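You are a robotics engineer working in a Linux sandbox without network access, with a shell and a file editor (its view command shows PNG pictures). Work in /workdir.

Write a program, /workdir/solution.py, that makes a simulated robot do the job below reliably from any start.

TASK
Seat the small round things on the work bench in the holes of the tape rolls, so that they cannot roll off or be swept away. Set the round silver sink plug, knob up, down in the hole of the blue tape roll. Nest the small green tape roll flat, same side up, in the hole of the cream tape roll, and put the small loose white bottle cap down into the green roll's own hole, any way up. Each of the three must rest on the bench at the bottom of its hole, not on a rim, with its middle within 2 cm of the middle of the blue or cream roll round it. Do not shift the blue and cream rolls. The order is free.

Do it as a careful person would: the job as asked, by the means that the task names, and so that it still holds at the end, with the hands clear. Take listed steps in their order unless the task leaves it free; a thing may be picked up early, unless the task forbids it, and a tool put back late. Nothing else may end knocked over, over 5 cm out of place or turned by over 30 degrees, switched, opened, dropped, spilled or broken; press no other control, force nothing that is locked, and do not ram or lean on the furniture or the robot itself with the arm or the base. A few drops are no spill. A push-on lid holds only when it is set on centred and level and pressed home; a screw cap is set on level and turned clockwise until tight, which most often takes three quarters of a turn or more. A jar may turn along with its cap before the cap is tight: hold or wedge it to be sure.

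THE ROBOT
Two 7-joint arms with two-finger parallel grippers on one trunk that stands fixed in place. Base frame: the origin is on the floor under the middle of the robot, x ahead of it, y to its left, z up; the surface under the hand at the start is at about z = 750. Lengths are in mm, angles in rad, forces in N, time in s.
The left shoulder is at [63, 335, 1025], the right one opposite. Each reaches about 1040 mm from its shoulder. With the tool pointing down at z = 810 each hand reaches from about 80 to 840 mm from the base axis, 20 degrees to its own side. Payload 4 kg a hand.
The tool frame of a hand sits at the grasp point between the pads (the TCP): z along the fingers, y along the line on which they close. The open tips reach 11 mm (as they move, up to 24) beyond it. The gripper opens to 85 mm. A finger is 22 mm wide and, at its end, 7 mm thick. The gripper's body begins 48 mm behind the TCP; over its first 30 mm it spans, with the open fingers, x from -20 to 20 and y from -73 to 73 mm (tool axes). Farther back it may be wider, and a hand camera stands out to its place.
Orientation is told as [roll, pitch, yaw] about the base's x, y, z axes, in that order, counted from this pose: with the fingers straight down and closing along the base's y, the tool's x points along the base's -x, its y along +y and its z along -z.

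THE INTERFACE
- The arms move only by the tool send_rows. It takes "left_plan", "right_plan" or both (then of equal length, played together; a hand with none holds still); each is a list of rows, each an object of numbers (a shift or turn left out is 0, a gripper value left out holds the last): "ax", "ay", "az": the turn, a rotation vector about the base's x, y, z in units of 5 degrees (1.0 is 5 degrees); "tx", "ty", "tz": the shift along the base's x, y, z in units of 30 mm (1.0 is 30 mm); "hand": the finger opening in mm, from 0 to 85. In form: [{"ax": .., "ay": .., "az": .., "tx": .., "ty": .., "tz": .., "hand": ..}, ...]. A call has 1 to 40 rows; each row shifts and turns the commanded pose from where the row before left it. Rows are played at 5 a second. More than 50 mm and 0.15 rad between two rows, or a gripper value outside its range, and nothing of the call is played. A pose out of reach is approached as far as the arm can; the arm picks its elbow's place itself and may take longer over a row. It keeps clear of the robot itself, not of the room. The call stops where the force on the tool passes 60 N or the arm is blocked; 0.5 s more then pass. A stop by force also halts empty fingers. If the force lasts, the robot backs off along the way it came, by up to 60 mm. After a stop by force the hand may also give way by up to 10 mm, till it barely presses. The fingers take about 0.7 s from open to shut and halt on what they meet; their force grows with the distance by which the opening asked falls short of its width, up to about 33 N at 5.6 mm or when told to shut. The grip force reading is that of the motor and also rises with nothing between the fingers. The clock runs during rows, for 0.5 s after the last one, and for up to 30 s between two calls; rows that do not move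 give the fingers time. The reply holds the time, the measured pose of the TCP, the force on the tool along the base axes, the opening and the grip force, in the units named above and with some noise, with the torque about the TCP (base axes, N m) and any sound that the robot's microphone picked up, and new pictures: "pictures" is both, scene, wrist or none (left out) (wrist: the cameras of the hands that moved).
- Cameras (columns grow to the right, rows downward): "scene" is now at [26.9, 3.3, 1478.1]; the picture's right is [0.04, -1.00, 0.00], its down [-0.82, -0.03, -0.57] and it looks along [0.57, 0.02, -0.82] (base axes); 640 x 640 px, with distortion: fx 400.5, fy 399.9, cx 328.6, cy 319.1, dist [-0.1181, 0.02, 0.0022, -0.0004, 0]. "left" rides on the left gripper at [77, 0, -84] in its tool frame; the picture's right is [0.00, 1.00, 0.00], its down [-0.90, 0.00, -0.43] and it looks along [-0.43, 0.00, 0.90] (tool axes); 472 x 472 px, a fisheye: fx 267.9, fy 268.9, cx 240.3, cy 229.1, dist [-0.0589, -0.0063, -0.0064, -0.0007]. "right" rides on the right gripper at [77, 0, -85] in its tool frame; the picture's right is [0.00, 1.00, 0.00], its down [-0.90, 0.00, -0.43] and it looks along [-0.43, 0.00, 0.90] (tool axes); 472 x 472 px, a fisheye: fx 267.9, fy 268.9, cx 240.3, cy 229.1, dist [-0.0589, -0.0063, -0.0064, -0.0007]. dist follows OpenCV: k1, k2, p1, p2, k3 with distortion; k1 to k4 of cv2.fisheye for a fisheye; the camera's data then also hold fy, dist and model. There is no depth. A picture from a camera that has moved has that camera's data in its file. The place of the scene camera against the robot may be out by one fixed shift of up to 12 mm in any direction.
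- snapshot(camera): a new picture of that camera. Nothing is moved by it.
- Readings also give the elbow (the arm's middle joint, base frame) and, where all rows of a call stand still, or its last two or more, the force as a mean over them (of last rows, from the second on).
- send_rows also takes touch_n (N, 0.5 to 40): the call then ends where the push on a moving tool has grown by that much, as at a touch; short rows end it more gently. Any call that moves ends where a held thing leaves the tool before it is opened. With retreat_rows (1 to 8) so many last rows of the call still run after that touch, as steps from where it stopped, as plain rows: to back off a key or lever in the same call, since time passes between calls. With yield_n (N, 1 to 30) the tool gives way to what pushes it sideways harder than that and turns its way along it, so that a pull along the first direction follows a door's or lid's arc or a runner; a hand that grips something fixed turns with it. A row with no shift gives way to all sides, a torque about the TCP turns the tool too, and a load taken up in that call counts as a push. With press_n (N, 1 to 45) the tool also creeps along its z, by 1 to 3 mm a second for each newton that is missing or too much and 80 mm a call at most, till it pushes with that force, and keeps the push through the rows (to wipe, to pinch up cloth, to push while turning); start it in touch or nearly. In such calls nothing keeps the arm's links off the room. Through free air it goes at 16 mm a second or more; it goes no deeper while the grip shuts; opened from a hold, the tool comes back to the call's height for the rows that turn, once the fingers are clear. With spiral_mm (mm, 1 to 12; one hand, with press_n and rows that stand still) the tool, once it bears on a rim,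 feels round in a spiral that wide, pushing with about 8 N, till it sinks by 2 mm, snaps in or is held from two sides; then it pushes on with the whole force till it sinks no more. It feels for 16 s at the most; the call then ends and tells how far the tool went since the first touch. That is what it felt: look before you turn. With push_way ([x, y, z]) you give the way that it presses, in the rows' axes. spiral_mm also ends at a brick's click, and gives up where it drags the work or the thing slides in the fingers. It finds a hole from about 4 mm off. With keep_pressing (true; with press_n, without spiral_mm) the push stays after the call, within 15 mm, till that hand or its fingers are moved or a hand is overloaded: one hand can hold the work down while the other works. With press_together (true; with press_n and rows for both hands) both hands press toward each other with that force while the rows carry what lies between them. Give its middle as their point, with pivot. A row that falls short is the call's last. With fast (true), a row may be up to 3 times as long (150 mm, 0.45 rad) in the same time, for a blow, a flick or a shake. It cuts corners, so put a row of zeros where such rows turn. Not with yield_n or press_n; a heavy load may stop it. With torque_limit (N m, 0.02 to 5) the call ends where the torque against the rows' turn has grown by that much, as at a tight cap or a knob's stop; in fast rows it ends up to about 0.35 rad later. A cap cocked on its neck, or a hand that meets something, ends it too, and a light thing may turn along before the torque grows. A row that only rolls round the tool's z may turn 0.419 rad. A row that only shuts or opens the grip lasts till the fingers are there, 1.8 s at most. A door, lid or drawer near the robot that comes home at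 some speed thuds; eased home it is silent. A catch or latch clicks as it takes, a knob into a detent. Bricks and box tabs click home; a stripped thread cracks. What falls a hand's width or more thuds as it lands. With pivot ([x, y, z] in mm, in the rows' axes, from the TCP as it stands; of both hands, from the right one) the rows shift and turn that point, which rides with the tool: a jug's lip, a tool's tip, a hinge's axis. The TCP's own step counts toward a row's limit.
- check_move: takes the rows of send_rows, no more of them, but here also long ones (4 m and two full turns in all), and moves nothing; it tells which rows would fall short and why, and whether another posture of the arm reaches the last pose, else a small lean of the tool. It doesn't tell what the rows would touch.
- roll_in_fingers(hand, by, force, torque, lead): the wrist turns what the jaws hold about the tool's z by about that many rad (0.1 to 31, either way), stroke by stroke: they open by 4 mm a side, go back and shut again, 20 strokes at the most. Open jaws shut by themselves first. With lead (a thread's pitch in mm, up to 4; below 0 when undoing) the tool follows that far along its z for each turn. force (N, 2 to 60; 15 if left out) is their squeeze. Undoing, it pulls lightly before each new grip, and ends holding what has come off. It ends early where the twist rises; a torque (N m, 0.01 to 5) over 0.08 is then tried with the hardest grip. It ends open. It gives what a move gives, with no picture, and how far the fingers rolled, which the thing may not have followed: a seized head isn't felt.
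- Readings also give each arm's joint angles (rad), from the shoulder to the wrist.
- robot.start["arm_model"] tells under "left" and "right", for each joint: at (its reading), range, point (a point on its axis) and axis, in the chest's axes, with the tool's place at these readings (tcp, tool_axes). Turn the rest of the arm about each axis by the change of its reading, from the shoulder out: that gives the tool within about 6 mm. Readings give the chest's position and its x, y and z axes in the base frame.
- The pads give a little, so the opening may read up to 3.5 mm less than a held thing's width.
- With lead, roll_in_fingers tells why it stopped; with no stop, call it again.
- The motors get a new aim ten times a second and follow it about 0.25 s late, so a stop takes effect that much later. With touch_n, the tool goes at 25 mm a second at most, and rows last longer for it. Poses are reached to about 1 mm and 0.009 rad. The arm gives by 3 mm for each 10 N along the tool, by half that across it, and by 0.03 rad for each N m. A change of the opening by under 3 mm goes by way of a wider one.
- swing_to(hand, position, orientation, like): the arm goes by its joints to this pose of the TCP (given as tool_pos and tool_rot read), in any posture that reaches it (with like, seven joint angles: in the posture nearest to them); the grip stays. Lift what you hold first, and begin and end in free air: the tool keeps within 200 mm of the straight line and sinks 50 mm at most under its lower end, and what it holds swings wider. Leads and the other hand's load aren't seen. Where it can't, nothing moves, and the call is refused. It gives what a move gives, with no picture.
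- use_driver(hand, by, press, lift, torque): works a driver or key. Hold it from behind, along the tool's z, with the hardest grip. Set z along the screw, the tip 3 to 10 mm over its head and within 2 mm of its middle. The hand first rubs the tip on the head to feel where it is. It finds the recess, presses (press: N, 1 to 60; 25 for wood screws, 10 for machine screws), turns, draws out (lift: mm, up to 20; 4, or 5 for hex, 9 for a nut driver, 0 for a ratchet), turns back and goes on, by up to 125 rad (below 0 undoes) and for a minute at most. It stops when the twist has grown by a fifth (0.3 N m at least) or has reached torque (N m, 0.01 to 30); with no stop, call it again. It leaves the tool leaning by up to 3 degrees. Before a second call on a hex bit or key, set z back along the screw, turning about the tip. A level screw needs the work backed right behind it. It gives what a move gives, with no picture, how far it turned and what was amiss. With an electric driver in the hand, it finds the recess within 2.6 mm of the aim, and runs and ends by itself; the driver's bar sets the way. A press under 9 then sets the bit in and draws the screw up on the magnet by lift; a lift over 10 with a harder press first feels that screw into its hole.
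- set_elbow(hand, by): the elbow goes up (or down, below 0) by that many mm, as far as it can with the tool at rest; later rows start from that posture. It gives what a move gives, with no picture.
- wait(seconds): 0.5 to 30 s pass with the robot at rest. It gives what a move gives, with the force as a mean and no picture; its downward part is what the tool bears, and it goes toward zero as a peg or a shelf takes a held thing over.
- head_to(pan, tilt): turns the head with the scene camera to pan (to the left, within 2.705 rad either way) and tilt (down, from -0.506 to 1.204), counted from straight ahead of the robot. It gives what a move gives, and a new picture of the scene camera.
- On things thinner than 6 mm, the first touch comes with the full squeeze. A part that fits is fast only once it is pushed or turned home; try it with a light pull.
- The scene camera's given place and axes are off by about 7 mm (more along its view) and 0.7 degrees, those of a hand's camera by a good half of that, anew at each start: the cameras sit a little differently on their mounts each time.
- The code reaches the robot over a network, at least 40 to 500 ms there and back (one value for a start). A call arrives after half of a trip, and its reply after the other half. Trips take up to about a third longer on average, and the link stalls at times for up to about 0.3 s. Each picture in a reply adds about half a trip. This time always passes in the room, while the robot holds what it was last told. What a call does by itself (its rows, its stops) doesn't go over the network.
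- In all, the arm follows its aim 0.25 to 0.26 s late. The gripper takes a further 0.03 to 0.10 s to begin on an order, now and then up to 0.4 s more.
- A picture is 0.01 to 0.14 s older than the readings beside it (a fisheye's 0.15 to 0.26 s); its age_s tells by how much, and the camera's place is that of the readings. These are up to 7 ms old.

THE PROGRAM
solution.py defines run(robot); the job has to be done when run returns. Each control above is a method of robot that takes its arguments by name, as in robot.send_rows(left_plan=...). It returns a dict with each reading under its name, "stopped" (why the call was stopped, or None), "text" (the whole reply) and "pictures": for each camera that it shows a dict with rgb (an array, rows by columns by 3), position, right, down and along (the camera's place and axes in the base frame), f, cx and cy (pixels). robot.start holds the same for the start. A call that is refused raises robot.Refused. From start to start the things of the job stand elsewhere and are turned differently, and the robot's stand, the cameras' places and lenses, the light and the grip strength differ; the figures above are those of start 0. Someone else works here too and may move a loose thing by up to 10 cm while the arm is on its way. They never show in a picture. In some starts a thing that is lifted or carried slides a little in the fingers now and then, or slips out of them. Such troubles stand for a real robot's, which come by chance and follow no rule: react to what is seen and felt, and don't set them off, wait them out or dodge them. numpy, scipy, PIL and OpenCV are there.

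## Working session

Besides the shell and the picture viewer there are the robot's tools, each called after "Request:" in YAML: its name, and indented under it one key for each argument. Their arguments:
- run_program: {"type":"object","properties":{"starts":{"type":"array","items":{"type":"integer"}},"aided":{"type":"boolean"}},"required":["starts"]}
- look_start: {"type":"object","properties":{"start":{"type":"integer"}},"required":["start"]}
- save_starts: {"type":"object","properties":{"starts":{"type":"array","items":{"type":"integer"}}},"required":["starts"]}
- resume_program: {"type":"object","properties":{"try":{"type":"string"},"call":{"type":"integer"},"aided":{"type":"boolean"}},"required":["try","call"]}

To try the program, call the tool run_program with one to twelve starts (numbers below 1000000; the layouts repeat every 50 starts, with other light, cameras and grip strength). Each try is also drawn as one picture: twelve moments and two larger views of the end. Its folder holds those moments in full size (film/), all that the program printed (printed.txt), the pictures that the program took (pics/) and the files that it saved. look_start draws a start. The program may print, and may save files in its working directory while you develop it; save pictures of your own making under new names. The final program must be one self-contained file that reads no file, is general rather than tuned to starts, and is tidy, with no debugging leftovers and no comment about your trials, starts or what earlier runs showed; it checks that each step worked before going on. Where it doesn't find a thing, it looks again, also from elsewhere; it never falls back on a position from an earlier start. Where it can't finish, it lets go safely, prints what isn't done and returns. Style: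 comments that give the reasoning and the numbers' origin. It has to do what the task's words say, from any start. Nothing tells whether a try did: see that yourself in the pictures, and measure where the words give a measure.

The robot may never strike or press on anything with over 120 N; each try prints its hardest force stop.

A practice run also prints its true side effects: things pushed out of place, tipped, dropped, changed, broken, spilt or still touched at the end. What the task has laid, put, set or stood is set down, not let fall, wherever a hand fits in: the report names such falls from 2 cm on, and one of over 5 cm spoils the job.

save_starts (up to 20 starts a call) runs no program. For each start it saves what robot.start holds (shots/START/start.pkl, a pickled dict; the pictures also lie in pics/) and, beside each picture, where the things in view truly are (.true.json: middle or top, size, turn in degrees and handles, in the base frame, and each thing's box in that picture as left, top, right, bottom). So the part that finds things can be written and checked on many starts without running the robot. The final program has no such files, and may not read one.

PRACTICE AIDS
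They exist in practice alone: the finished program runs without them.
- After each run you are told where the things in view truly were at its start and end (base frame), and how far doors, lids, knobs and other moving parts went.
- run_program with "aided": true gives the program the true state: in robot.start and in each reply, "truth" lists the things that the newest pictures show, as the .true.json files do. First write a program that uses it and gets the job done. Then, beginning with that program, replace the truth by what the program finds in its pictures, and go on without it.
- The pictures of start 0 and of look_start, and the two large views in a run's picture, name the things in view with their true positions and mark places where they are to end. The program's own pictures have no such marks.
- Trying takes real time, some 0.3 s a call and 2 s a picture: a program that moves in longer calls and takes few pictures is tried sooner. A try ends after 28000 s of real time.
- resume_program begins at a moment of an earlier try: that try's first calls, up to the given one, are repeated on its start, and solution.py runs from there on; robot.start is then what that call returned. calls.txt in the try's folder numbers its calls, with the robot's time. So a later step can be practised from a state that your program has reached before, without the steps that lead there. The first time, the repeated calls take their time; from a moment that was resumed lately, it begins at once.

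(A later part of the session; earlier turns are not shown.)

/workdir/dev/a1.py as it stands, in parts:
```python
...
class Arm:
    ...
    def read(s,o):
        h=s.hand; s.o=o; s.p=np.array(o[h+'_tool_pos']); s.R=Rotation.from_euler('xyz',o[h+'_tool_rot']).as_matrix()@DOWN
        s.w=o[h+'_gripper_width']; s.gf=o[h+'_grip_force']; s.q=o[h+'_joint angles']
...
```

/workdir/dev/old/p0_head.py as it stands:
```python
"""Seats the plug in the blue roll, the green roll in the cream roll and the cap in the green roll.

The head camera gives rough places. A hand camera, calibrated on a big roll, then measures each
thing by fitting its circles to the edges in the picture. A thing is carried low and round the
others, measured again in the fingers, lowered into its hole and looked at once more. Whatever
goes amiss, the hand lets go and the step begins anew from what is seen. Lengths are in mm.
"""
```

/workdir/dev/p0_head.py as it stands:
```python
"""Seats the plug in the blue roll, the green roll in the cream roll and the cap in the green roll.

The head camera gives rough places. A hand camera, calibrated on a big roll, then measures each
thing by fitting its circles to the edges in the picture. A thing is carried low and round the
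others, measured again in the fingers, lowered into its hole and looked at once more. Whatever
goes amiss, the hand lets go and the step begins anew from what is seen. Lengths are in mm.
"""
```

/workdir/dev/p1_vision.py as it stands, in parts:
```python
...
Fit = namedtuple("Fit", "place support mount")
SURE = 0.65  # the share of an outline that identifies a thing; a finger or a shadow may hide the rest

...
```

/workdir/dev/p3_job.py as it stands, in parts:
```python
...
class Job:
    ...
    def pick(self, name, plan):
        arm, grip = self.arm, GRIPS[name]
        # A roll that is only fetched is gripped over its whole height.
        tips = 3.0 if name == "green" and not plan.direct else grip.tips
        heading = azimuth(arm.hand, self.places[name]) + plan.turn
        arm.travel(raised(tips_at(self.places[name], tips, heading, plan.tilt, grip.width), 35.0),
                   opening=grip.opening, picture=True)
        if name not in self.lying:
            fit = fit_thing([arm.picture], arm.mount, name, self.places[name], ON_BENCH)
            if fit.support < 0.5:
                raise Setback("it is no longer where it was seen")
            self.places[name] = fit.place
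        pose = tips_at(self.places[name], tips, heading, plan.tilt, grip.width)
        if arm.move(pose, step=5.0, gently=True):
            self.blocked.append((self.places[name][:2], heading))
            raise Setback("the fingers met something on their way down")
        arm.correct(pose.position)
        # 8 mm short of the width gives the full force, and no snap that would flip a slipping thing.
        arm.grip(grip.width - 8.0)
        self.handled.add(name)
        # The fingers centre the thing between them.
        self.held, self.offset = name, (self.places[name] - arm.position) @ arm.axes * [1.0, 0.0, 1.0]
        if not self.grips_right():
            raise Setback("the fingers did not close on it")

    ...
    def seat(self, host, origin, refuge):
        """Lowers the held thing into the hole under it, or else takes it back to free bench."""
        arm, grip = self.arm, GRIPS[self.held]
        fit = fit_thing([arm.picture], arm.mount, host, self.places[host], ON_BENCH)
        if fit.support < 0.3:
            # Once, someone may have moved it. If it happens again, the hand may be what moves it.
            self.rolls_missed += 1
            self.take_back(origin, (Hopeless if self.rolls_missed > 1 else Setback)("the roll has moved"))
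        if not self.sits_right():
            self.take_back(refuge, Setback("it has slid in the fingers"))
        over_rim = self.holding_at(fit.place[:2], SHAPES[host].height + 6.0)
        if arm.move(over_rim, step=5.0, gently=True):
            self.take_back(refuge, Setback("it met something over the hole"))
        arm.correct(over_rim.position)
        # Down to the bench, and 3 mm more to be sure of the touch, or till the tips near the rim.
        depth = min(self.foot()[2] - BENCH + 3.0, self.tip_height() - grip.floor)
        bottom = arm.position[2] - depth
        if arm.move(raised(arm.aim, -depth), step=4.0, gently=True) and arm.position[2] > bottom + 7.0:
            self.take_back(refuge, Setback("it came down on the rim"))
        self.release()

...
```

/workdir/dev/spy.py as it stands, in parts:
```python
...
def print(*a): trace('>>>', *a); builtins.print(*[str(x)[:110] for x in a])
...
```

```bash
cd /workdir/dev; cat p2_motion.py; cat build.sh; cat spy.py; ls /workdir /workdir/runs
```

```text
SHOULDER = {"left": np.array([63.0, 335.0, 1025.0]), "right": np.array([63.0, -335.0, 1025.0])}
# Here an arm is out of the other's way and out of the head's view of the bench.
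PARK = {"left": np.array([175.0, 750.0, 1080.0]), "right": np.array([450.0, -520.0, 1080.0])}
FINGERS_DOWN = np.diag([-1.0, 1.0, -1.0])
WRIST = 309.5  # from the wrist's middle to the TCP, in the arm model
OPEN = 85.0
TILTS = np.radians(np.arange(71))  # beyond 70 degrees the gripper's body would meet the bench
# At this tilt the hand camera looks straight down on what the fingers hold, and it stands only
# 34 mm instead of 77 mm out toward whatever is behind the thing.
USUAL_TILT = np.radians(25)

# The hand works with its camera ahead. heading is the way that the camera stands out, and the
# fingers point forward along it by tilt; so they always close along a level line.
Pose = namedtuple("Pose", "position heading tilt")


class Setback(Exception):
    """A step did not go as meant; the hand lets go and the step begins anew with a look."""


class Hopeless(Exception):
    """Another attempt at the step would be of no use."""


def azimuth(hand, xy):
    away = xy[..., :2] - SHOULDER[hand][:2]
    return np.arctan2(away[..., 1], away[..., 0])


def tool_axes(heading, tilt):
    return Rotation.from_euler("zyz", [np.pi, -tilt, heading]).as_matrix() @ FINGERS_DOWN


def tips_at(xy, height, heading, tilt, opening):
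    """The pose with the fingertips either side of xy, their lowest corner that high over the bench."""
    # The fingers swing on 57 mm links: their tips are 11 mm beyond the TCP when open, 24 when shut.
    beyond = np.sqrt(57.15**2 - (opening / 2 - 5.9) ** 2) - 32.85
    # The pads are 22 mm wide. The more they tilt, the nearer their low corner is brought to xy,
    # since that corner is what reaches down along a round thing's side.
    back = beyond * np.sin(tilt) - 11 * np.cos(tilt) + 11 * np.tan(np.pi / 4 - tilt)
    z = BENCH + height + beyond * np.cos(tilt) + 11 * np.sin(tilt)
    return Pose(np.append(xy[:2] - back * unit(heading), z), heading, tilt)


def raised(pose, by):
    return pose._replace(position=pose.position + [0.0, 0.0, by])


# Where the wrist is at each tilt, for fingertips on the bench at the origin and heading 0.
WRIST_PLACES = np.array([tips_at(np.zeros(2), 0.0, 0.0, tilt, 30.0).position - WRIST * tool_axes(0.0, tilt)[:, 2]
                         for tilt in TILTS])


def reachable(hand, xy, turn=0.0, heights=(5.0, 50.0)):
    """For each of TILTS, whether the tips get to xy, heading that far off the line from the shoulder.

    The arm model lets the wrist be 260 to 735 mm from the shoulder. Some of that is left unused,
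    as the arm is exact only with a bend in the elbow; the steepest tilts are the last resort.
    """
    ahead = unit(azimuth(hand, xy) + turn)[..., None, :] * WRIST_PLACES[:, :1]
    level = np.linalg.norm(xy[..., None, :2] + ahead - SHOULDER[hand][:2], axis=-1)
    spans = np.array([np.hypot(level, WRIST_PLACES[:, 2] + height - SHOULDER[hand][2]) for height in heights])
    return ((spans > 330.0) & (spans < np.interp(TILTS, [0.8, 1.15], [715.0, 730.0]))).all(0)


def nearest_tilt(allowed, wanted=USUAL_TILT):
    return TILTS[allowed][abs(TILTS[allowed] - wanted).argmin()]


class Arm:
    """One arm: its last readings, its commanded pose (aim) and its camera's mount once measured."""

    def __init__(self, robot, hand):
        self.robot, self.hand = robot, hand
        self.mount = None
        self.parked = False
        self._read(robot.start)
        # Count the heading's full turns so that coming round to the working heading brings the
        # last joint to the middle of its range and not against its end.
        last_joint = robot.start[hand + "_joint angles"][6] * robot.start["arm_model"][hand]["axis"][6][2]
        self._aim_as_measured(azimuth(hand, self.position) + last_joint)

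    def _read(self, reply):
        self.position = np.array(reply[self.hand + "_tool_pos"])
        self.axes = Rotation.from_euler("xyz", reply[self.hand + "_tool_rot"]).as_matrix() @ FINGERS_DOWN
        self.opening = reply[self.hand + "_gripper_width"]
        self.picture = (reply.get("pictures") or {}).get(self.hand)

    def _aim_as_measured(self, near_heading):
        heading = np.arctan2(self.axes[0, 1], -self.axes[1, 1])
        heading += 2 * np.pi * np.round((near_heading - heading) / (2 * np.pi))
        self.aim = Pose(self.position, heading, np.arctan2(self.axes[:2, 2] @ unit(heading), -self.axes[2, 2]))

    def _send(self, rows, **options):
        reply = self.robot.send_rows(**{self.hand + "_plan": rows}, **options)
        self._read(reply)
        return reply["stopped"]

    def _rows_to(self, poses, step):
        """Rows along straight lines through the poses, each with the heading that it ends at."""
        last = self.aim
        for pose in poses:
            turn = np.hypot(pose.heading - last.heading, pose.tilt - last.tilt)
            count = 1 + int(max(np.linalg.norm(pose.position - last.position) / step, turn / 0.13))
            angles = np.linspace(last[1:], pose[1:], count + 1)
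            for before, after in zip(angles, angles[1:]):
                spin = Rotation.from_matrix(tool_axes(*after) @ tool_axes(*before).T).as_rotvec()
                values = [*(spin / np.radians(5)), *((pose.position - last.position) / count / 30)]
                yield dict(zip(("ax", "ay", "az", "tx", "ty", "tz"), map(float, values))), after[0]
            last = pose

    def move(self, *poses, step=45.0, opening=None, picture=False, gently=False):
        """Goes through the poses, step mm a row. Going gently it halts at a touch, and says so."""
        rows, headings = map(list, zip(*self._rows_to(poses, step)))
        if opening is not None:
            rows[0]["hand"] = float(opening)
        if picture:
            rows += [{"tx": 0.0}] * 3  # the arm is 0.25 s late and the picture 0.26 s old
        self.parked = False
        for first in range(0, len(rows), 40):
            options = {"touch_n": 3.0} if gently else {}  # well over the force reading's noise
            if picture and first + 40 >= len(rows):
                options["pictures"] = "wrist"
            stopped = self._send(rows[first:first + 40], **options)
            if stopped:
                self._aim_as_measured(np.mean(headings[min(first, len(headings) - 1):first + 40]))
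                if gently and "as was asked" in stopped:
                    return True
                raise Setback(stopped)
        self.aim = poses[-1]
        if np.linalg.norm(self.position - self.aim.position) > 10.0:
            self._aim_as_measured(self.aim.heading)
            raise Setback("the arm fell short of its aim")
        return False

    def correct(self, position):
        """Takes out the millimetre or two by which a long move misses."""
        for _ in range(2):
            miss = position - self.position
            if np.linalg.norm(miss) > 0.8:
                self.move(self.aim._replace(position=self.aim.position + miss))

    def grip(self, opening):
        self._send([{"hand": float(np.clip(opening, 0.0, OPEN))}])

    def swing(self, goal, **options):
        """Goes round the shoulder, on an arc that keeps high for as long as it can."""
        shoulder = SHOULDER[self.hand][:2]
        start, end = (np.array([np.linalg.norm(pose.position[:2] - shoulder), azimuth(self.hand, pose.position),
                                pose.position[2], pose.heading, pose.tilt]) for pose in (self.aim, goal))
        poses = []
        for share in (0.25, 0.5, 0.75):
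            distance, angle, z, heading, tilt = start + share * (end - start)
            z += abs(end[2] - start[2]) * share * (1 - share)
            poses.append(Pose(np.append(shoulder + distance * unit(angle), z), heading, tilt))
        self.move(*poses, goal, **options)

    def travel(self, goal, **options):
        (self.swing if self.parked else self.move)(goal, **options)

    def park(self):
        if not self.parked:
            self.swing(Pose(PARK[self.hand], azimuth(self.hand, PARK[self.hand]), 0.0), opening=OPEN)
            self.parked = True

    def look_at(self, xy, height, turn=0.0):
        """A picture of the spot, with the tips that high and short of it, out of the camera's way."""
        outward = unit(azimuth(self.hand, xy))
        for nearer in sorted(range(-100, 500, 20), key=abs):
            spot = xy[:2] - 45.0 * unit(azimuth(self.hand, xy) + turn) - nearer * outward
            # A turned hand gains no reach by tilting; it would only look away from the spot.
            tilts = reachable(self.hand, spot, turn, (height,)) & ((turn == 0) | (TILTS <= USUAL_TILT))
            if tilts.any():
                # The wrist may flip where the fingers tilt as much as the forearm, which is steep
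                # near the shoulder. By the arm model, this keeps them 0.2 rad short of that.
                wanted = np.interp(np.linalg.norm(spot - SHOULDER[self.hand][:2]), [330.0, 620.0], [0.0, USUAL_TILT])
                pose = tips_at(spot, height, azimuth(self.hand, spot) + turn, nearest_tilt(tilts, wanted), OPEN)
                self.travel(pose, opening=OPEN, picture=True)
                return self.picture
        raise Setback("no view of the spot is within reach")
#!/bin/bash
# build.sh [extra dev files]: the program, followed by the named development tails
cd /workdir/dev; cat p0_head.py p1_vision.py p2_motion.py p3_job.py > prog.py; cat prog.py "$@" > ../solution.py; python3 -m py_compile ../solution.py; rm -rf ../__pycache__
python3 lint.py


# ---------------- development only ----------------
import builtins, pickle, time, traceback
_F = open('trace.txt', 'w')
def trace(*a): builtins.print(*a, file=_F, flush=True)
def print(*a): trace('>>>', *a); builtins.print(*[str(x)[:110] for x in a])
np.set_printoptions(precision=1, suppress=True, linewidth=200)
_N = {'plug': 'plug', 'insulating tape': 'green', 'yellow oil bottle cap': 'cap'}
TRUE = {}; LOG = []; ROLLS = []; TAG = ['']
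def _note(o):
    for t in o.get('truth', []):
        n = _N.get(t['name'])
        if n:
            k = (tuple(t['centre']), t['tilt'])
            if n in TRUE and TRUE[n] != k: trace('          truth', n, k)
            TRUE[n] = k
    r = [np.array(t['centre'][:2]) for t in o.get('truth', []) if t['name'] == 'masking tape']
    for x in r:
        ROLLS[:] = [y for y in ROLLS if np.linalg.norm(x - y) > 60] + [x]
def terr(name, place):
    if name in TRUE:
        c = place + [0, 0, SHAPES[name].height / 2]
        return c - TRUE[name][0]
    if name in ('blue', 'cream') and ROLLS: return min((place[:2] - r for r in ROLLS), key=np.linalg.norm)
    return None
class Spy:
    def __init__(s, robot): s.r = robot; s.start = robot.start; s.Refused = robot.Refused; s.n = 0; _note(robot.start)
    def __getattr__(s, k):
        f = getattr(s.r, k)
        def g(**kw):
            o = f(**kw); s.n += 1
            if k == 'send_rows':
                h = 'left' if 'left_plan' in kw else 'right'
                trace(f"{s.n:3d} {o['clock']:6.1f} {h[0]} {TAG[-1]:10s} n{len(kw[h + '_plan']):<2d}", np.array(o[h + '_tool_pos']), 'w', o[h + '_gripper_width'], o[h + '_grip_force'],
                      'q', np.array(o[h + '_joint angles']), (o['stopped'] or '')[:75], [l for l in o['text'].split('\n') if 'sound' in l or 'heard' in l] or '')
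            else: trace(f"{s.n:3d}", k, kw)
            if o.get('pictures'):
                _note(o); LOG.append(dict(n=s.n, tag=TAG[-1], pictures=o['pictures'], true=dict(TRUE), rolls=list(ROLLS), mounts={h: a.mount for h, a in JOB[0].arms.items()} if JOB else {}))
            return o
        return g
JOB = []
def _wrap(name):
    f = getattr(Job, name)
    def g(self, *a, **kw):
        JOB[:] = [self]; TAG.append(name)
        try: r = f(self, *a, **kw)
        finally: TAG.pop()
        if name == 'survey': trace('    survey', {k: (v[:2], terr(k, v)) for k, v in self.places.items()})
        if name == 'calibrate': trace('    mount', self.arm.mount[:3], self.arm.mount[3:] * 1000)
        if name == 'look': trace('    look', a[0], a[2], ' '.join(f"{k}{'(LYING)' if k in self.lying else ''} {terr(k, self.places[k]) if TRUE else self.places[k][:2]}" for k in self.in_view))
        if name == 'askew' and r is not None: trace('    NOT FLAT', a[0], r - self.places[a[1]][:2], terr(a[0], standing(r)))
        if name == 'plan': trace('    plan', a, r.hand, int(np.degrees(r.turn)), round(np.degrees(r.tilt)), r.direct)
        if name == 'route': trace('    route', r[0], r[25], r[-1])
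        return r
    setattr(Job, name, g)
for _n in ('survey', 'calibrate', 'look', 'plan', 'route', 'pick', 'carry', 'seat', 'clear_hand', 'nudge', 'take_back', 'head_view', 'askew'): _wrap(_n)
_fit = fit_thing
def fit_thing(pictures, mount, name, guess, freedom, *a, **kw):
    f = _fit(pictures, mount, name, guess, freedom, *a, **kw)
    if TAG[-1] != 'look':
        trace('      fit', name, 'sup', round(f.support, 2), 'moved', f.place[:3] - np.reshape(guess, (-1, 3))[0], 'err', terr(name, f.place), TRUE.get(name, (0, ''))[1])
    return f
_run = run
def setup(robot): pass
def run(robot):
    t = time.process_time(); spy = Spy(robot)
    try:
        setup(spy); _run(spy)
    except Exception: print(traceback.format_exc()[-100:]); trace(traceback.format_exc())
    trace('cpu', time.process_time() - t, 'END', TRUE, ROLLS)
    pickle.dump(LOG, open('log.pkl', 'wb'))
/workdir:
dev
pics
runs
shots
solution.py
start0

/workdir/runs:
002_start9
003_start9
004_start0
004_start11
004_start3
005_start0
005_start11
005_start3
006_start1
006_start10
006_start2
006_start4
006_start5
006_start6
006_start7
006_start8
007_start0
007_start1
008_start1
008_start11
008_start3
008_start8
009_start0
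009_start10
009_start12
009_start15
009_start16
009_start17
009_start2
009_start5
010_start0
010_start10
010_start12
010_start16
010_start17
010_start2
010_start5
010_start53
011_start1
011_start13
011_start14
011_start4
011_start6
011_start9
012_start1
012_start13
012_start14
012_start4
012_start6
012_start9
013_start1
013_start13
013_start14
013_start18
013_start19
013_start4
013_start6
013_start9
014_start15
014_start17
014_start2
014_start7
015_start12
015_start15
015_start7
016_start103
016_start50
016_start56
016_start57
016_start63
016_start67
016_start68
016_start69
017_start51
017_start52
017_start54
017_start55
017_start56
017_start58
017_start59
017_start60
017_start61
017_start62
017_start64
017_start66
018_start56
019_start51
019_start52
019_start54
019_start55
019_start58
019_start59
019_start60
019_start61
019_start62
019_start64
019_start65
019_start66
```

```bash
cd /workdir/dev; python3 - <<'E'
import re
p=open('p3_job.py').read()
p=p.replace("""        if fit.support < 0.5:
            return is_cap
""","""        if fit.support < 0.4:  # the fingers and their shadow hide up to half of the outline
            return is_cap
""")
p=p.replace("""        if fit.support < 0.3:
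            # Once,""","""        if fit.support < 0.2:  # the held thing hides up to 60 % of the roll's edges
            # Once,""")
open('p3_job.py','w').write(p)
p=open('p1_vision.py').read()
p=p.replace("SURE = 0.65 ","SURE = 0.6 ")
open('p1_vision.py','w').write(p)
E
./build.sh; wc -l ../solution.py; grep -n "SURE =" ../solution.py; cat sum.py; cat tr.sh st.sh; ls ../runs/019_start51 ../runs/019_start51/film
```

```text
unused [] undefined [] 950 lines; long []
949 ../solution.py
59:SURE = 0.6  # the share of an outline that identifies a thing; a finger or a shadow may hide the rest
import sys,glob,re,numpy as np,collections
S=collections.defaultdict(list)
for d in sorted(sum((glob.glob('/workdir/runs/'+g) for g in sys.argv[1:]),[])):
    tag=''
    for l in open(d+'/trace.txt'):
        m=re.match(r'\s*\d+\s+[\d.]+ [lr] (\w+)',l)
        if m: tag=m.group(1)
        m=re.match(r'\s+fit (\w+) sup ([\d.]+) moved \[(.*?)\].*err (\[(.*?)\])?',l)
        if m:
            e=np.array(m.group(5).split(),float) if m.group(5) else np.zeros(2)
            S[tag,m.group(1)].append((float(m.group(2)),np.linalg.norm(e[:2]),d.split('/')[-1]))
for k,v in sorted(S.items()):
    v.sort(); print(k,len(v),'sup',[(a,c[4:].replace('start','')) for a,b,c in v[:3]],'med',v[len(v)//2][0],'err',[(round(b,1),c[4:].replace('start','')) for a,b,c in sorted(v,key=lambda x:-x[1])[:2]])
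#!/bin/bash
sed -e 's/ q \[[^]]*\]//' /workdir/runs/$1/trace.txt | cut -c1-${2:-160}
#!/bin/bash
# the story of each run: injections, truth at rest, askew sightings, nudges and messages
for d in /workdir/runs/$1; do echo -n "== ${d##*/}: "; awk '/INJECT/{on=1} on' $d/trace.txt | python3 -c "
import sys,re
o=[]
for l in sys.stdin:
    if m:=re.match(r'INJECT (\w+) (\d+)',l): o.append('\n  INJ %s %s:'%m.groups())
    elif m:=re.search(r'truth (\w+) \(\((.*?), (.*?), (.*?)\), (\d+)',l):
        z=float(m[4]); o.append('(%s z%.0f %sdeg)'%(m[1][0],z-750,m[5])) if z<795 else None
    elif 'NOT FLAT' in l: o.append('askew')
    elif m:=re.match(r' *(\d+) .* nudge',l):
        if not o or not o[-1].startswith('NUDGE'): o.append('NUDGE#'+m[1])
    elif 'LYING' in l: o.append('lying')
    elif 'head_to' in l: o.append('HEAD')
    elif l.startswith('>>>') and 'injected' not in l: o.append('['+re.sub('stopped in row.*?: ','',l[4:].strip())[:48]+']')
print(' '.join(o))"; done
../runs/019_start51:
calls.txt
film
film.png
log.pkl
pics
printed.txt
solution.py
trace.txt

../runs/019_start51/film:
00_0s.png
01_12s.png
02_27s.png
03_39s.png
04_51s.png
05_66s.png
06_81s.png
07_93s.png
08_104s.png
09_119s.png
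10_134s.png
11_146s.png
```

Request:
run_program:
  starts: [20,21,22,23]

```text
start 20: the program ran to its end; ended at 166 s after 66 calls; force stops 0; side effects: none; picture: runs/020_start20/film.png
truly, at the start (base frame, mm): plug middle [711.0, 82.0, 763.0], turned 125.0 degrees; work bench top [1098.0, -3.0, 750.0], turned -135.0 degrees; insulating tape middle [966.0, 256.0, 759.0], turned -95.0 degrees; yellow oil bottle cap middle [820.0, -56.0, 759.0], turned -135.0 degrees; masking tape middle [511.0, -110.0, 762.0], turned -135.0 degrees; masking tape middle [635.0, -1.0, 762.0], turned -135.0 degrees; grey buffing cloth middle [788.0, -439.0, 759.0]
truly, at the end (base frame, mm): plug middle [635.0, -1.0, 763.0], turned 115.0 degrees; work bench top [1098.0, -3.0, 750.0], turned -135.0 degrees; insulating tape middle [510.0, -111.0, 759.0], turned -130.0 degrees; yellow oil bottle cap middle [511.0, -111.0, 759.0], turned -152.0 degrees; matt black helmet middle [419.0, -740.0, 764.0], turned -45.0 degrees
truly, parts that move: grey helmet visor turns from 0 (shut) to 75 (open) degrees: -0 at the start, -0 to -0 on the way, -0 at the end; white helmet visor turns from 0 (shut) to 75 (open) degrees: -0 at the start, -0 to -0 on the way, -0 at the end; black and yellow helmet visor turns from 0 (shut) to 75 (open) degrees: -0 at the start, -0 to -0 on the way, -0 at the end
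Done: the plug, the green roll and the cap are seen seated.

start 21: the program ran to its end; ended at 185 s after 78 calls; force stops 0; side effects: none; picture: runs/020_start21/film.png
truly, at the start (base frame, mm): plug middle [875.0, 299.0, 763.0], turned 90.0 degrees; work bench top [992.0, 32.0, 750.0], turned -135.0 degrees; insulating tape middle [810.0, -5.0, 759.0], turned 116.0 degrees; yellow oil bottle cap middle [714.0, -21.0, 759.0], turned -135.0 degrees; masking tape middle [593.0, -238.0, 762.0], turned -135.0 degrees; masking tape middle [470.0, -67.0, 762.0], turned -135.0 degrees; grey buffing cloth middle [682.0, -404.0, 759.0]; yellow glue pack middle [770.0, -476.0, 881.0], turned -133.0 degrees; yellow polishing cloth middle [801.0, -259.0, 754.0]; orange applicator sponge middle [827.0, -179.0, 762.0]
truly, at the end (base frame, mm): plug middle [592.0, -238.0, 763.0], turned 58.0 degrees; work bench top [992.0, 32.0, 750.0], turned -135.0 degrees; insulating tape middle [466.0, -67.0, 759.0], turned 90.0 degrees; yellow oil bottle cap middle [468.0, -69.0, 759.0], turned -150.0 degrees; matt black helmet middle [313.0, -705.0, 764.0], turned -45.0 degrees; yellow glue pack middle [770.0, -476.0, 881.0], turned -133.0 degrees; white glaze bottle cap middle [780.0, -558.0, 883.0], turned -135.0 degrees; yellow oil bottle middle [754.0, -531.0, 821.0], turned -135.0 degrees; grey buffing cloth middle [682.0, -404.0, 759.0]; brown compound tub lid middle [803.0, -502.0, 860.0], turned -135.0 degrees; white glaze bottle middle [781.0, -557.0, 821.0], turned -135.0 degrees; paper towel middle [843.0, -513.0, 865.0]; masking tape middle [593.0, -238.0, 762.0], turned -135.0 degrees
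truly, parts that move: grey helmet visor turns from 0 (shut) to 75 (open) degrees: -0 at the start, -0 to -0 on the way, -0 at the end; white helmet visor turns from 0 (shut) to 75 (open) degrees: -0 at the start, -0 to -0 on the way, -0 at the end
plug: stopped in row 12 (left hand): the held thing left the tool; the commanded pose is now the measured one; looking again
plug: stopped in row 21 (left hand): the held thing left the tool; the commanded pose is now the measured one; looking again
Done: the plug, the green roll and the cap are seen seated.

start 22: the program ran to its end; ended at 201 s after 79 calls; force stops 0; side effects: none; picture: runs/020_start22/film.png
truly, at the start (base frame, mm): plug middle [788.0, 267.0, 763.0], turned -4.0 degrees; work bench top [957.0, -3.0, 750.0], turned -135.0 degrees; insulating tape middle [571.0, 146.0, 759.0], turned -74.0 degrees; yellow oil bottle cap middle [679.0, -56.0, 759.0], turned -135.0 degrees; masking tape middle [544.0, -133.0, 762.0], turned -135.0 degrees; masking tape middle [368.0, -124.0, 762.0], turned -135.0 degrees; orange applicator sponge middle [792.0, -215.0, 762.0]; yellow polishing cloth middle [765.0, -294.0, 754.0]; paper cup middle [839.0, -170.0, 778.0], turned -135.0 degrees; grey buffing cloth middle [646.0, -439.0, 759.0]; yellow glue pack middle [734.0, -511.0, 881.0], turned -133.0 degrees
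truly, at the end (base frame, mm): plug middle [544.0, -133.0, 763.0], turned -44.0 degrees; work bench top [957.0, -3.0, 750.0], turned -135.0 degrees; insulating tape middle [362.0, -130.0, 759.0], turned -110.0 degrees; yellow oil bottle cap middle [363.0, -128.0, 759.0], turned -157.0 degrees; yellow glue pack middle [734.0, -511.0, 881.0], turned -133.0 degrees; white glaze bottle cap middle [745.0, -594.0, 883.0], turned -135.0 degrees; yellow oil bottle middle [718.0, -566.0, 821.0], turned -135.0 degrees; grey buffing cloth middle [646.0, -439.0, 759.0]; brown compound tub lid middle [768.0, -538.0, 860.0], turned -135.0 degrees; white glaze bottle middle [746.0, -593.0, 821.0], turned -135.0 degrees; matt black helmet middle [278.0, -740.0, 764.0], turned -45.0 degrees; paper towel middle [807.0, -549.0, 865.0]; brown compound tub middle [769.0, -537.0, 808.0], turned -135.0 degrees; yellow wax tub lid middle [823.0, -593.0, 844.0], turned -135.0 degrees
truly, parts that move: grey helmet visor turns from 0 (shut) to 75 (open) degrees: -0 at the start, -0 to -0 on the way, -0 at the end; black and yellow helmet visor turns from 0 (shut) to 75 (open) degrees: -0 at the start, -0 to -0 on the way, -0 at the end; white helmet visor turns from 0 (shut) to 75 (open) degrees: -0 at the start, -0 to -0 on the way, -0 at the end
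green roll: stopped in row 14 (left hand): the held thing left the tool; the commanded pose is now the measured one; looking again
cap: stopped in row 11 (left hand): the held thing left the tool; the commanded pose is now the measured one; looking again
Done: the plug, the green roll and the cap are seen seated.

start 23: the program ran to its end; ended at 208 s after 82 calls; force stops 0; side effects: none; picture: runs/020_start23/film.png
truly, at the start (base frame, mm): plug middle [958.0, 131.0, 763.0], turned -32.0 degrees; work bench top [1027.0, -3.0, 750.0], turned -135.0 degrees; insulating tape middle [629.0, 115.0, 759.0], turned 42.0 degrees; yellow oil bottle cap middle [750.0, -56.0, 759.0], turned -135.0 degrees; masking tape middle [691.0, -201.0, 762.0], turned -135.0 degrees; masking tape middle [487.0, 6.0, 762.0], turned -135.0 degrees; grey buffing cloth middle [717.0, -439.0, 759.0]; yellow polishing cloth middle [836.0, -294.0, 754.0]; orange applicator sponge middle [863.0, -215.0, 762.0]; yellow glue pack middle [805.0, -511.0, 881.0], turned -133.0 degrees
truly, at the end (base frame, mm): plug middle [689.0, -201.0, 763.0], turned -64.0 degrees; work bench top [1027.0, -3.0, 750.0], turned -135.0 degrees; insulating tape middle [487.0, 9.0, 759.0], turned 31.0 degrees; yellow oil bottle cap middle [489.0, 13.0, 759.0], turned -144.0 degrees; matt black helmet middle [349.0, -740.0, 764.0], turned -45.0 degrees; yellow glue pack middle [805.0, -511.0, 881.0], turned -133.0 degrees; white glaze bottle cap middle [816.0, -594.0, 883.0], turned -135.0 degrees; grey buffing cloth middle [717.0, -439.0, 759.0]; yellow oil bottle middle [789.0, -566.0, 821.0], turned -135.0 degrees; brown compound tub lid middle [839.0, -538.0, 860.0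], turned -135.0 degrees
truly, parts that move: white helmet visor turns from 0 (shut) to 75 (open) degrees: -0 at the start, -0 to -0 on the way, -0 at the end; grey helmet visor turns from 0 (shut) to 75 (open) degrees: -0 at the start, -0 to -0 on the way, -0 at the end
green roll: it slipped out of the fingers; looking again
plug: it has slid in the fingers; looking again
Done: the plug, the green roll and the cap are seen seated.
```

```bash
cd /workdir/runs/020_start23; cat printed.txt; cut -c1-170 calls.txt | head -100; ls pics | wc -l
```

```text
green roll: it slipped out of the fingers; looking again
plug: it has slid in the fingers; looking again
Done: the plug, the green roll and the cap are seen seated.
1 7.9 s send_rows
2 14.3 s send_rows
3 15.6 s head_to
4 23.1 s send_rows
5 26.6 s send_rows
6 30.3 s send_rows
7 34.0 s send_rows
8 38.1 s send_rows
9 41.5 s send_rows
10 45.5 s send_rows
11 48.7 s send_rows
12 51.4 s send_rows
13 53.9 s send_rows
14 54.8 s send_rows
15 55.8 s send_rows
16 57.6 s send_rows
17 59.8 s send_rows
18 61.0 s send_rows
19 62.4 s send_rows
20 64.5 s send_rows
21 67.7 s send_rows
22 70.5 s send_rows
23 73.0 s send_rows
24 74.0 s send_rows
25 75.8 s send_rows
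26 77.6 s send_rows
27 80.6 s send_rows
28 82.0 s send_rows
29 82.9 s send_rows
30 83.9 s send_rows
31 85.6 s send_rows
32 86.7 s send_rows
33 88.0 s send_rows
34 89.8 s send_rows
35 92.5 s send_rows
36 96.2 s send_rows
37 99.0 s send_rows
38 101.4 s send_rows
39 102.4 s send_rows
40 103.3 s send_rows
41 105.2 s send_rows
42 108.1 s send_rows
43 111.0 s send_rows
44 112.7 s send_rows
45 113.7 s send_rows
46 114.6 s send_rows
47 116.2 s send_rows
48 117.3 s send_rows
49 118.6 s send_rows
50 120.4 s send_rows
51 124.4 s send_rows
52 127.2 s send_rows
53 130.5 s send_rows
54 139.6 s send_rows
55 140.8 s head_to
56 147.0 s send_rows
57 151.4 s send_rows
58 154.6 s send_rows
59 157.1 s send_rows
60 158.0 s send_rows
61 158.9 s send_rows
62 160.8 s send_rows
63 165.0 s send_rows
64 166.8 s send_rows
65 167.9 s send_rows
66 169.2 s send_rows
67 171.1 s send_rows
68 174.5 s send_rows
69 177.4 s send_rows
70 179.8 s send_rows
71 180.8 s send_rows
72 182.6 s send_rows
73 184.4 s send_rows
74 187.5 s send_rows
75 188.8 s send_rows
76 189.8 s send_rows
77 192.6 s send_rows
78 193.7 s send_rows
79 195.2 s send_rows
80 196.8 s send_rows
81 200.9 s send_rows
82 208.2 s send_rows
82
```

View /workdir/runs/020_start23/film.png

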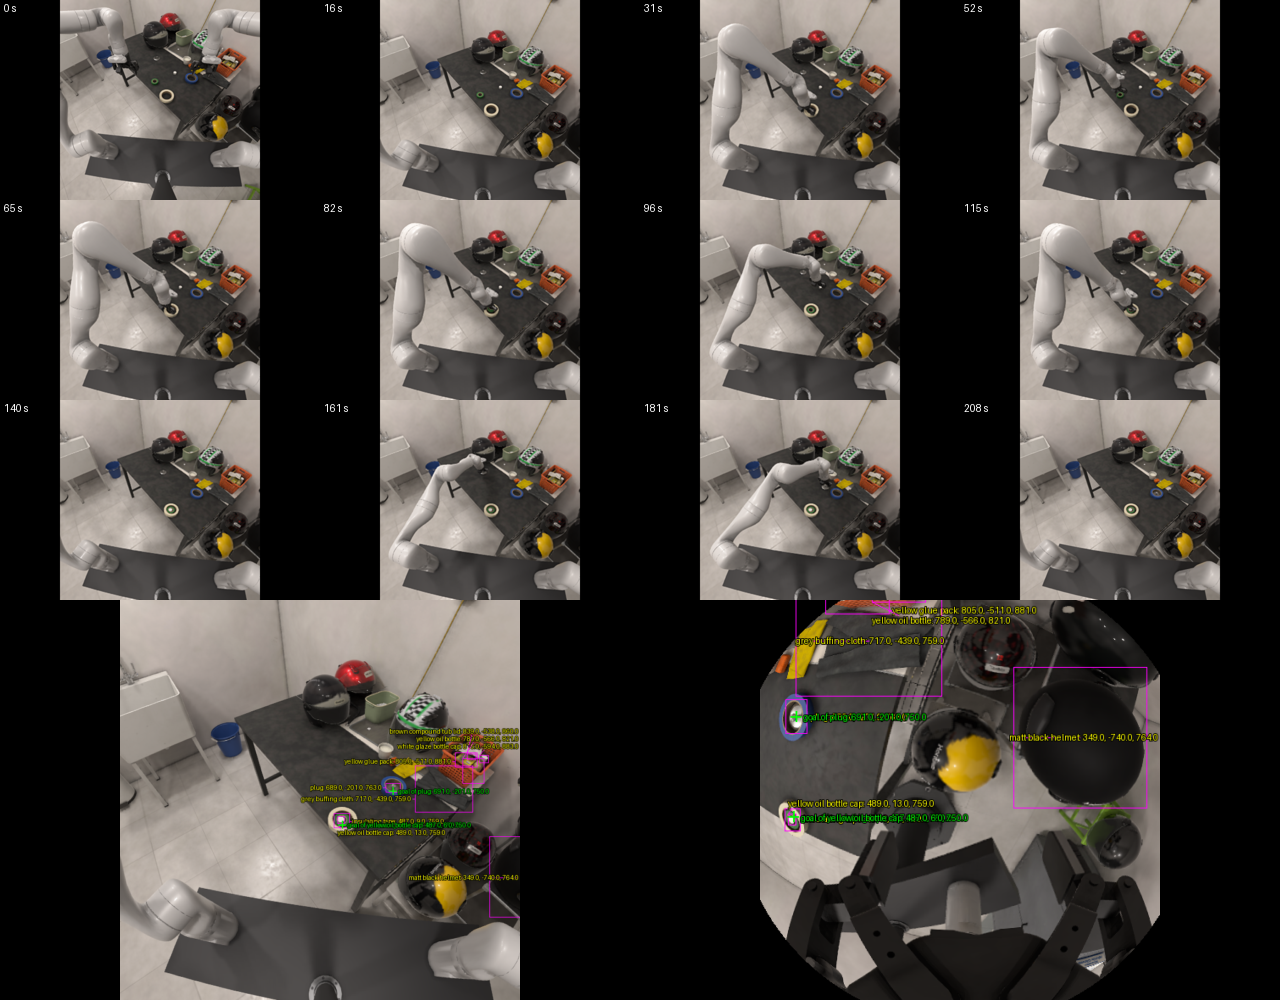

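```bash
cd /workdir/runs/020_start23; ls pics | head -30; cat pics/$(ls pics | grep json | sed -n 6p); cat /workdir/dev/v7.py; cat /workdir/dev/t_sup.py
```

```text
000_left.json
000_left.png
000_right.json
000_right.png
000_scene.json
000_scene.png
005_scene.json
005_scene.png
006_left.json
006_left.png
008_left.json
008_left.png
009_left.json
009_left.png
011_left.json
011_left.png
012_left.json
012_left.png
014_left.json
014_left.png
015_left.json
015_left.png
017_left.json
017_left.png
018_left.json
018_left.png
025_left.json
025_left.png
028_left.json
028_left.png
{"position": [488.2, 4.6, 927.1], "right": [-0.9946, 0.1038, -0.0019], "down": [0.1021, 0.9812, 0.1637], "along": [0.0189, 0.1627, -0.9865], "f": 267.9, "cx": 240.3, "cy": 229.1, "fy": 268.9, "dist": [-0.0589, -0.0063, -0.0064, -0.0007], "model": "fisheye", "age_s": 0.227}from show import *
ims=[]
for a in sys.argv[1:]:
    run,n,name=a.split(':'); e=entry(run,int(n)); p,m=pic(e); pl=tplace(e,name); v=View(p,m)
    near=p['position'][:2]; c=candidates(v,name,near-300,near+300)
    f=fit_thing([p],m,name,pl,ON_BENCH); f2=fit_thing([p],m,name,pl,ON_BENCH,(2.,2.,1.2))
    print(a,'cands',np.round(np.linalg.norm(c-pl[:2],axis=1)),'fit',round(f.support,2),np.round(f.place-pl,1),'narrow',round(f2.support,2),np.round(f2.place-pl,1))
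    full=cv2.resize(p['rgb'][...,::-1],(360,360)); ims+=[full,crop(p,m,f.place,name,half=45 if name!='plug' else 60,zoom=4 if name!='plug' else 3,window=2.5)]
save(ims,4)
from show import *
import glob,collections
S=collections.defaultdict(list)
for d in sorted(sum((glob.glob('/workdir/runs/'+g) for g in sys.argv[1:]),[])):
    for e in pickle.load(open(d+'/log.pkl','rb')):
        if e['tag']!='look': continue
        p,m=pic(e)
        for name,(c,t) in e['true'].items():
            if t>1 or c[2]>(763 if name=='plug' else 759) or np.linalg.norm(p['position'][:2]-c[:2])>50: continue
            inroll=any(np.linalg.norm(r-c[:2])<12 for r in e['rolls'])
            f=fit_thing([p],m,name,standing(c),ON_BENCH)
            S[name,inroll,p['position'][2]>980].append((round(float(f.support),2),d.split('/')[-1].replace('start','')+'#%d'%e['n']))
for k,v in sorted(S.items()): v.sort(); print(k,len(v),v[:4],'med',v[len(v)//2][0])
```

```bash
cd /workdir/dev; ./build.sh spy.py
```

```text
unused [] undefined [] 950 lines; long []
```

Request:
run_program:
  starts: [23]
  aided: true

```text
start 23: the program ran to its end; ended at 148 s after 53 calls; force stops 0; side effects: none; picture: runs/021_start23/film.png
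truly, at the start (base frame, mm): plug middle [958.0, 131.0, 763.0], turned -32.0 degrees; work bench top [1027.0, -3.0, 750.0], turned -135.0 degrees; insulating tape middle [629.0, 115.0, 759.0], turned 42.0 degrees; yellow oil bottle cap middle [750.0, -56.0, 759.0], turned -135.0 degrees; masking tape middle [691.0, -201.0, 762.0], turned -135.0 degrees; masking tape middle [487.0, 6.0, 762.0], turned -135.0 degrees; grey buffing cloth middle [717.0, -439.0, 759.0]; yellow polishing cloth middle [836.0, -294.0, 754.0]; orange applicator sponge middle [863.0, -215.0, 762.0]; yellow glue pack middle [805.0, -511.0, 881.0], turned -133.0 degrees
truly, at the end (base frame, mm): plug middle [690.0, -201.0, 763.0], turned -63.0 degrees; work bench top [1027.0, -3.0, 750.0], turned -135.0 degrees; insulating tape middle [488.0, 8.0, 759.0], turned 25.0 degrees; yellow oil bottle cap middle [487.0, 10.0, 759.0], turned -140.0 degrees; matt black helmet middle [349.0, -740.0, 764.0], turned -45.0 degrees; yellow glue pack middle [805.0, -511.0, 881.0], turned -133.0 degrees; white glaze bottle cap middle [816.0, -594.0, 883.0], turned -135.0 degrees; grey buffing cloth middle [717.0, -439.0, 759.0]; yellow oil bottle middle [789.0, -566.0, 821.0], turned -135.0 degrees; brown compound tub lid middle [839.0, -538.0, 860.0], turned -135.0 degrees
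truly, parts that move: white helmet visor turns from 0 (shut) to 75 (open) degrees: -0 at the start, -0 to -0 on the way, -0 at the end; grey helmet visor turns from 0 (shut) to 75 (open) degrees: -0 at the start, -0 to -0 on the way, -0 at the end
Done: the plug, the green roll and the cap are seen seated.
```

```bash
cd /workdir/dev; cat show.py; cat > rp.py <<'E'
import sys,json,glob,cv2,numpy as np
import prog
from prog import *
np.set_printoptions(precision=1, suppress=True, linewidth=200)
def load(f):
    p=json.load(open(f[:-4]+'.json')); p['rgb']=cv2.imread(f)[...,::-1].copy()
    for k in('position','right','down','along'): p[k]=np.array(p[k])
    return p
def files(run,cam='left'): return sorted(glob.glob(f'/workdir/runs/{run}/pics/*_{cam}.png'))[1:]
E
python3 - <<'E'
from rp import *
F=files('020_start23')
for f in F[:12]: print(f[-12:], load(f)['position'])
ims=[cv2.imread(f) for f in F[:8]]
cv2.imwrite('a.png',np.vstack([np.hstack(ims[:4]),np.hstack(ims[4:8])]))
E
./tr.sh 021_start23 | head -30
```

```text
import sys,pickle; sys.path.insert(0,'/workdir/dev')
from prog import *
def entry(run,n):
    L=pickle.load(open(f'/workdir/runs/{run}/log.pkl','rb'))
    return next(e for e in L if e['n']==n)
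def pic(e):
    h,p=next(iter(e['pictures'].items())); m=e['mounts'].get(h)
    return p,(np.zeros(6) if m is None else m)
def tplace(e,name):
    c=np.array(e['true'][name][0],float); c[2]-=SHAPES[name].height/2; return c
def crop(p,m,place,name,half=60,zoom=4,draw=True,window=None):
    v=View(p,m); ax=np.eye(3); c=v.project(place[:3]+ax[:,2]*SHAPES[name].height/2)
    M=np.array([[zoom,0,zoom*(half-c[0])],[0,zoom,zoom*(half-c[1])]],float)
    im=cv2.warpAffine(p['rgb'],M,(2*half*zoom,2*half*zoom),flags=cv2.INTER_CUBIC)[...,::-1].copy()
    f=lambda P:(v.project(P)@M[:,:2].T+M[:,2])
    if draw:
        for r,h,s in CIRCLES[name]:
            P=place[:3]+h*ax[:,2]+r*np.insert(unit(np.arange(24)*np.pi/12),2,0,axis=-1)@ax.T
            for q in f(P):
                if np.isfinite(q).all(): cv2.circle(im,tuple(q.astype(int)),1,(0,0,255),-1)
    if window:
        for (r,h,rays),col in zip(find_edges(v,name,place,window)[0],((0,255,0),(255,255,0))):
            for q in f(rays@v.axes.T+v.position): cv2.circle(im,tuple(q.astype(int)),1,col,-1)
    return im
def save(ims,cols,out='/workdir/dev/a.png'):
    ims=list(ims)
    while len(ims)%cols: ims.append(ims[0]*0)
    cv2.imwrite(out,np.vstack([np.hstack(ims[i:i+cols]) for i in range(0,len(ims),cols)]))
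006_left.png [ 509.9    3.  1024.9]
008_left.png [488.2   4.6 927.1]
009_left.png [499.6   3.2 904.4]
011_left.png [492.4  12.5 927.1]
012_left.png [ 702.5 -189.2 1035.3]
014_left.png [ 684.3 -195.5  934.8]
015_left.png [497.7  -0.6 925.2]
017_left.png [629.6 116.8 928.4]
018_left.png [662.  104.4 924.8]
025_left.png [625.2  33.7 907.2]
028_left.png [499.5  -0.7 923.2]
030_left.png [598.7  51.  929.4]
  1    7.9 l head_view  n36 [ 176.7  749.8 1079.1] w 85.2 0.0  
  2   14.3 r head_view  n28 [ 450.5 -520.5 1081.6] w 85.0 0.0  
  3 head_to {'pan': 0.136, 'tilt': 0.9}
    survey {'blue': (array([ 708., -196.]), array([17.,  5.])), 'cream': (array([504.,  10.]), array([17.,  4.])), 'green': (array([648., 120.]), array([19. ,  
    plan ('plug', 'blue') left 0 25 True
  4   23.1 l calibrate  n25 [468.   34.3 923.2] w 85.2 0.1  
      fit cream sup 1.0 moved [-1.1  0.5  0. ] err [-4.1  6.5] 
      fit cream sup 0.2 moved [ 1.6 -0.9  0. ] err [-91.4  23.1] 
      fit cream sup 0.06 moved [7.  0.9 0. ] err [60.  76.9] 
      fit cream sup 0.05 moved [ 0.3 -7.8  0. ] err [ 95.3 114.2] 
  5   26.6 l calibrate  n12 [493.8  55.1 824. ] w 85.2 0.0  
      fit cream sup 0.96 moved [ 2.7 -5.7  0. ] err [-0.3  0.3] 
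      fit cream sup 0.04 moved [-53.3  13.    0. ] err [-56.3  19. ] 
      fit cream sup 0.0 moved [-78.1  -3.9   0. ] err [-81.1   2.1] 
      fit cream sup 0.03 moved [41.3 22.6  0. ] err [38.3 28.6] 
  6   30.2 l calibrate  n11 [456.7  37.9 803.1] w 85.2 0.0  
      fit cream sup 0.93 moved [ 2.5 -6.2  0. ] err [-0.5 -0.2] 
      fit cream sup 0.04 moved [7.  7.7 0. ] err [ 4.  13.7] 
      fit cream sup 0.06 moved [-13.   -3.2   0. ] err [-16.    2.8] 
      fit cream sup 0.07 moved [-51.8   2.1   0. ] err [-54.8   8.1] 
  7   33.9 l calibrate  n11 [445.4  -4.9 824.4] w 85.2 0.2  
      fit cream sup 0.81 moved [ 2.9 -5.9  0. ] err [-0.1  0.1] 
      fit cream sup 0.08 moved [-6.5 -6.3  0. ] err [-9.5 -0.3] 
      fit cream sup 0.1 moved [1.9 2.2 0. ] err [-1.1  8.2] 
      fit cream sup 0.15 moved [-2.5 -5.7  0. ] err [-5.5  0.3] 
    mount [ 1.5 -7.2  1.1] [-10.4   5.5   0. ]
  8   37.9 l look       n12 [ 676.3 -168.2  925.5] w 85.2 0.0  
    look blue 160.0 blue [-0.7 -0.9] cap [-2.  -0.8  0. ]
  9   41.2 l look       n6  [ 659.1 -173.1  824.7] w 85.2 0.1  
    look blue 60.0 blue [-0.1 -0.8] cap [-2.  -0.8  0. ]
```

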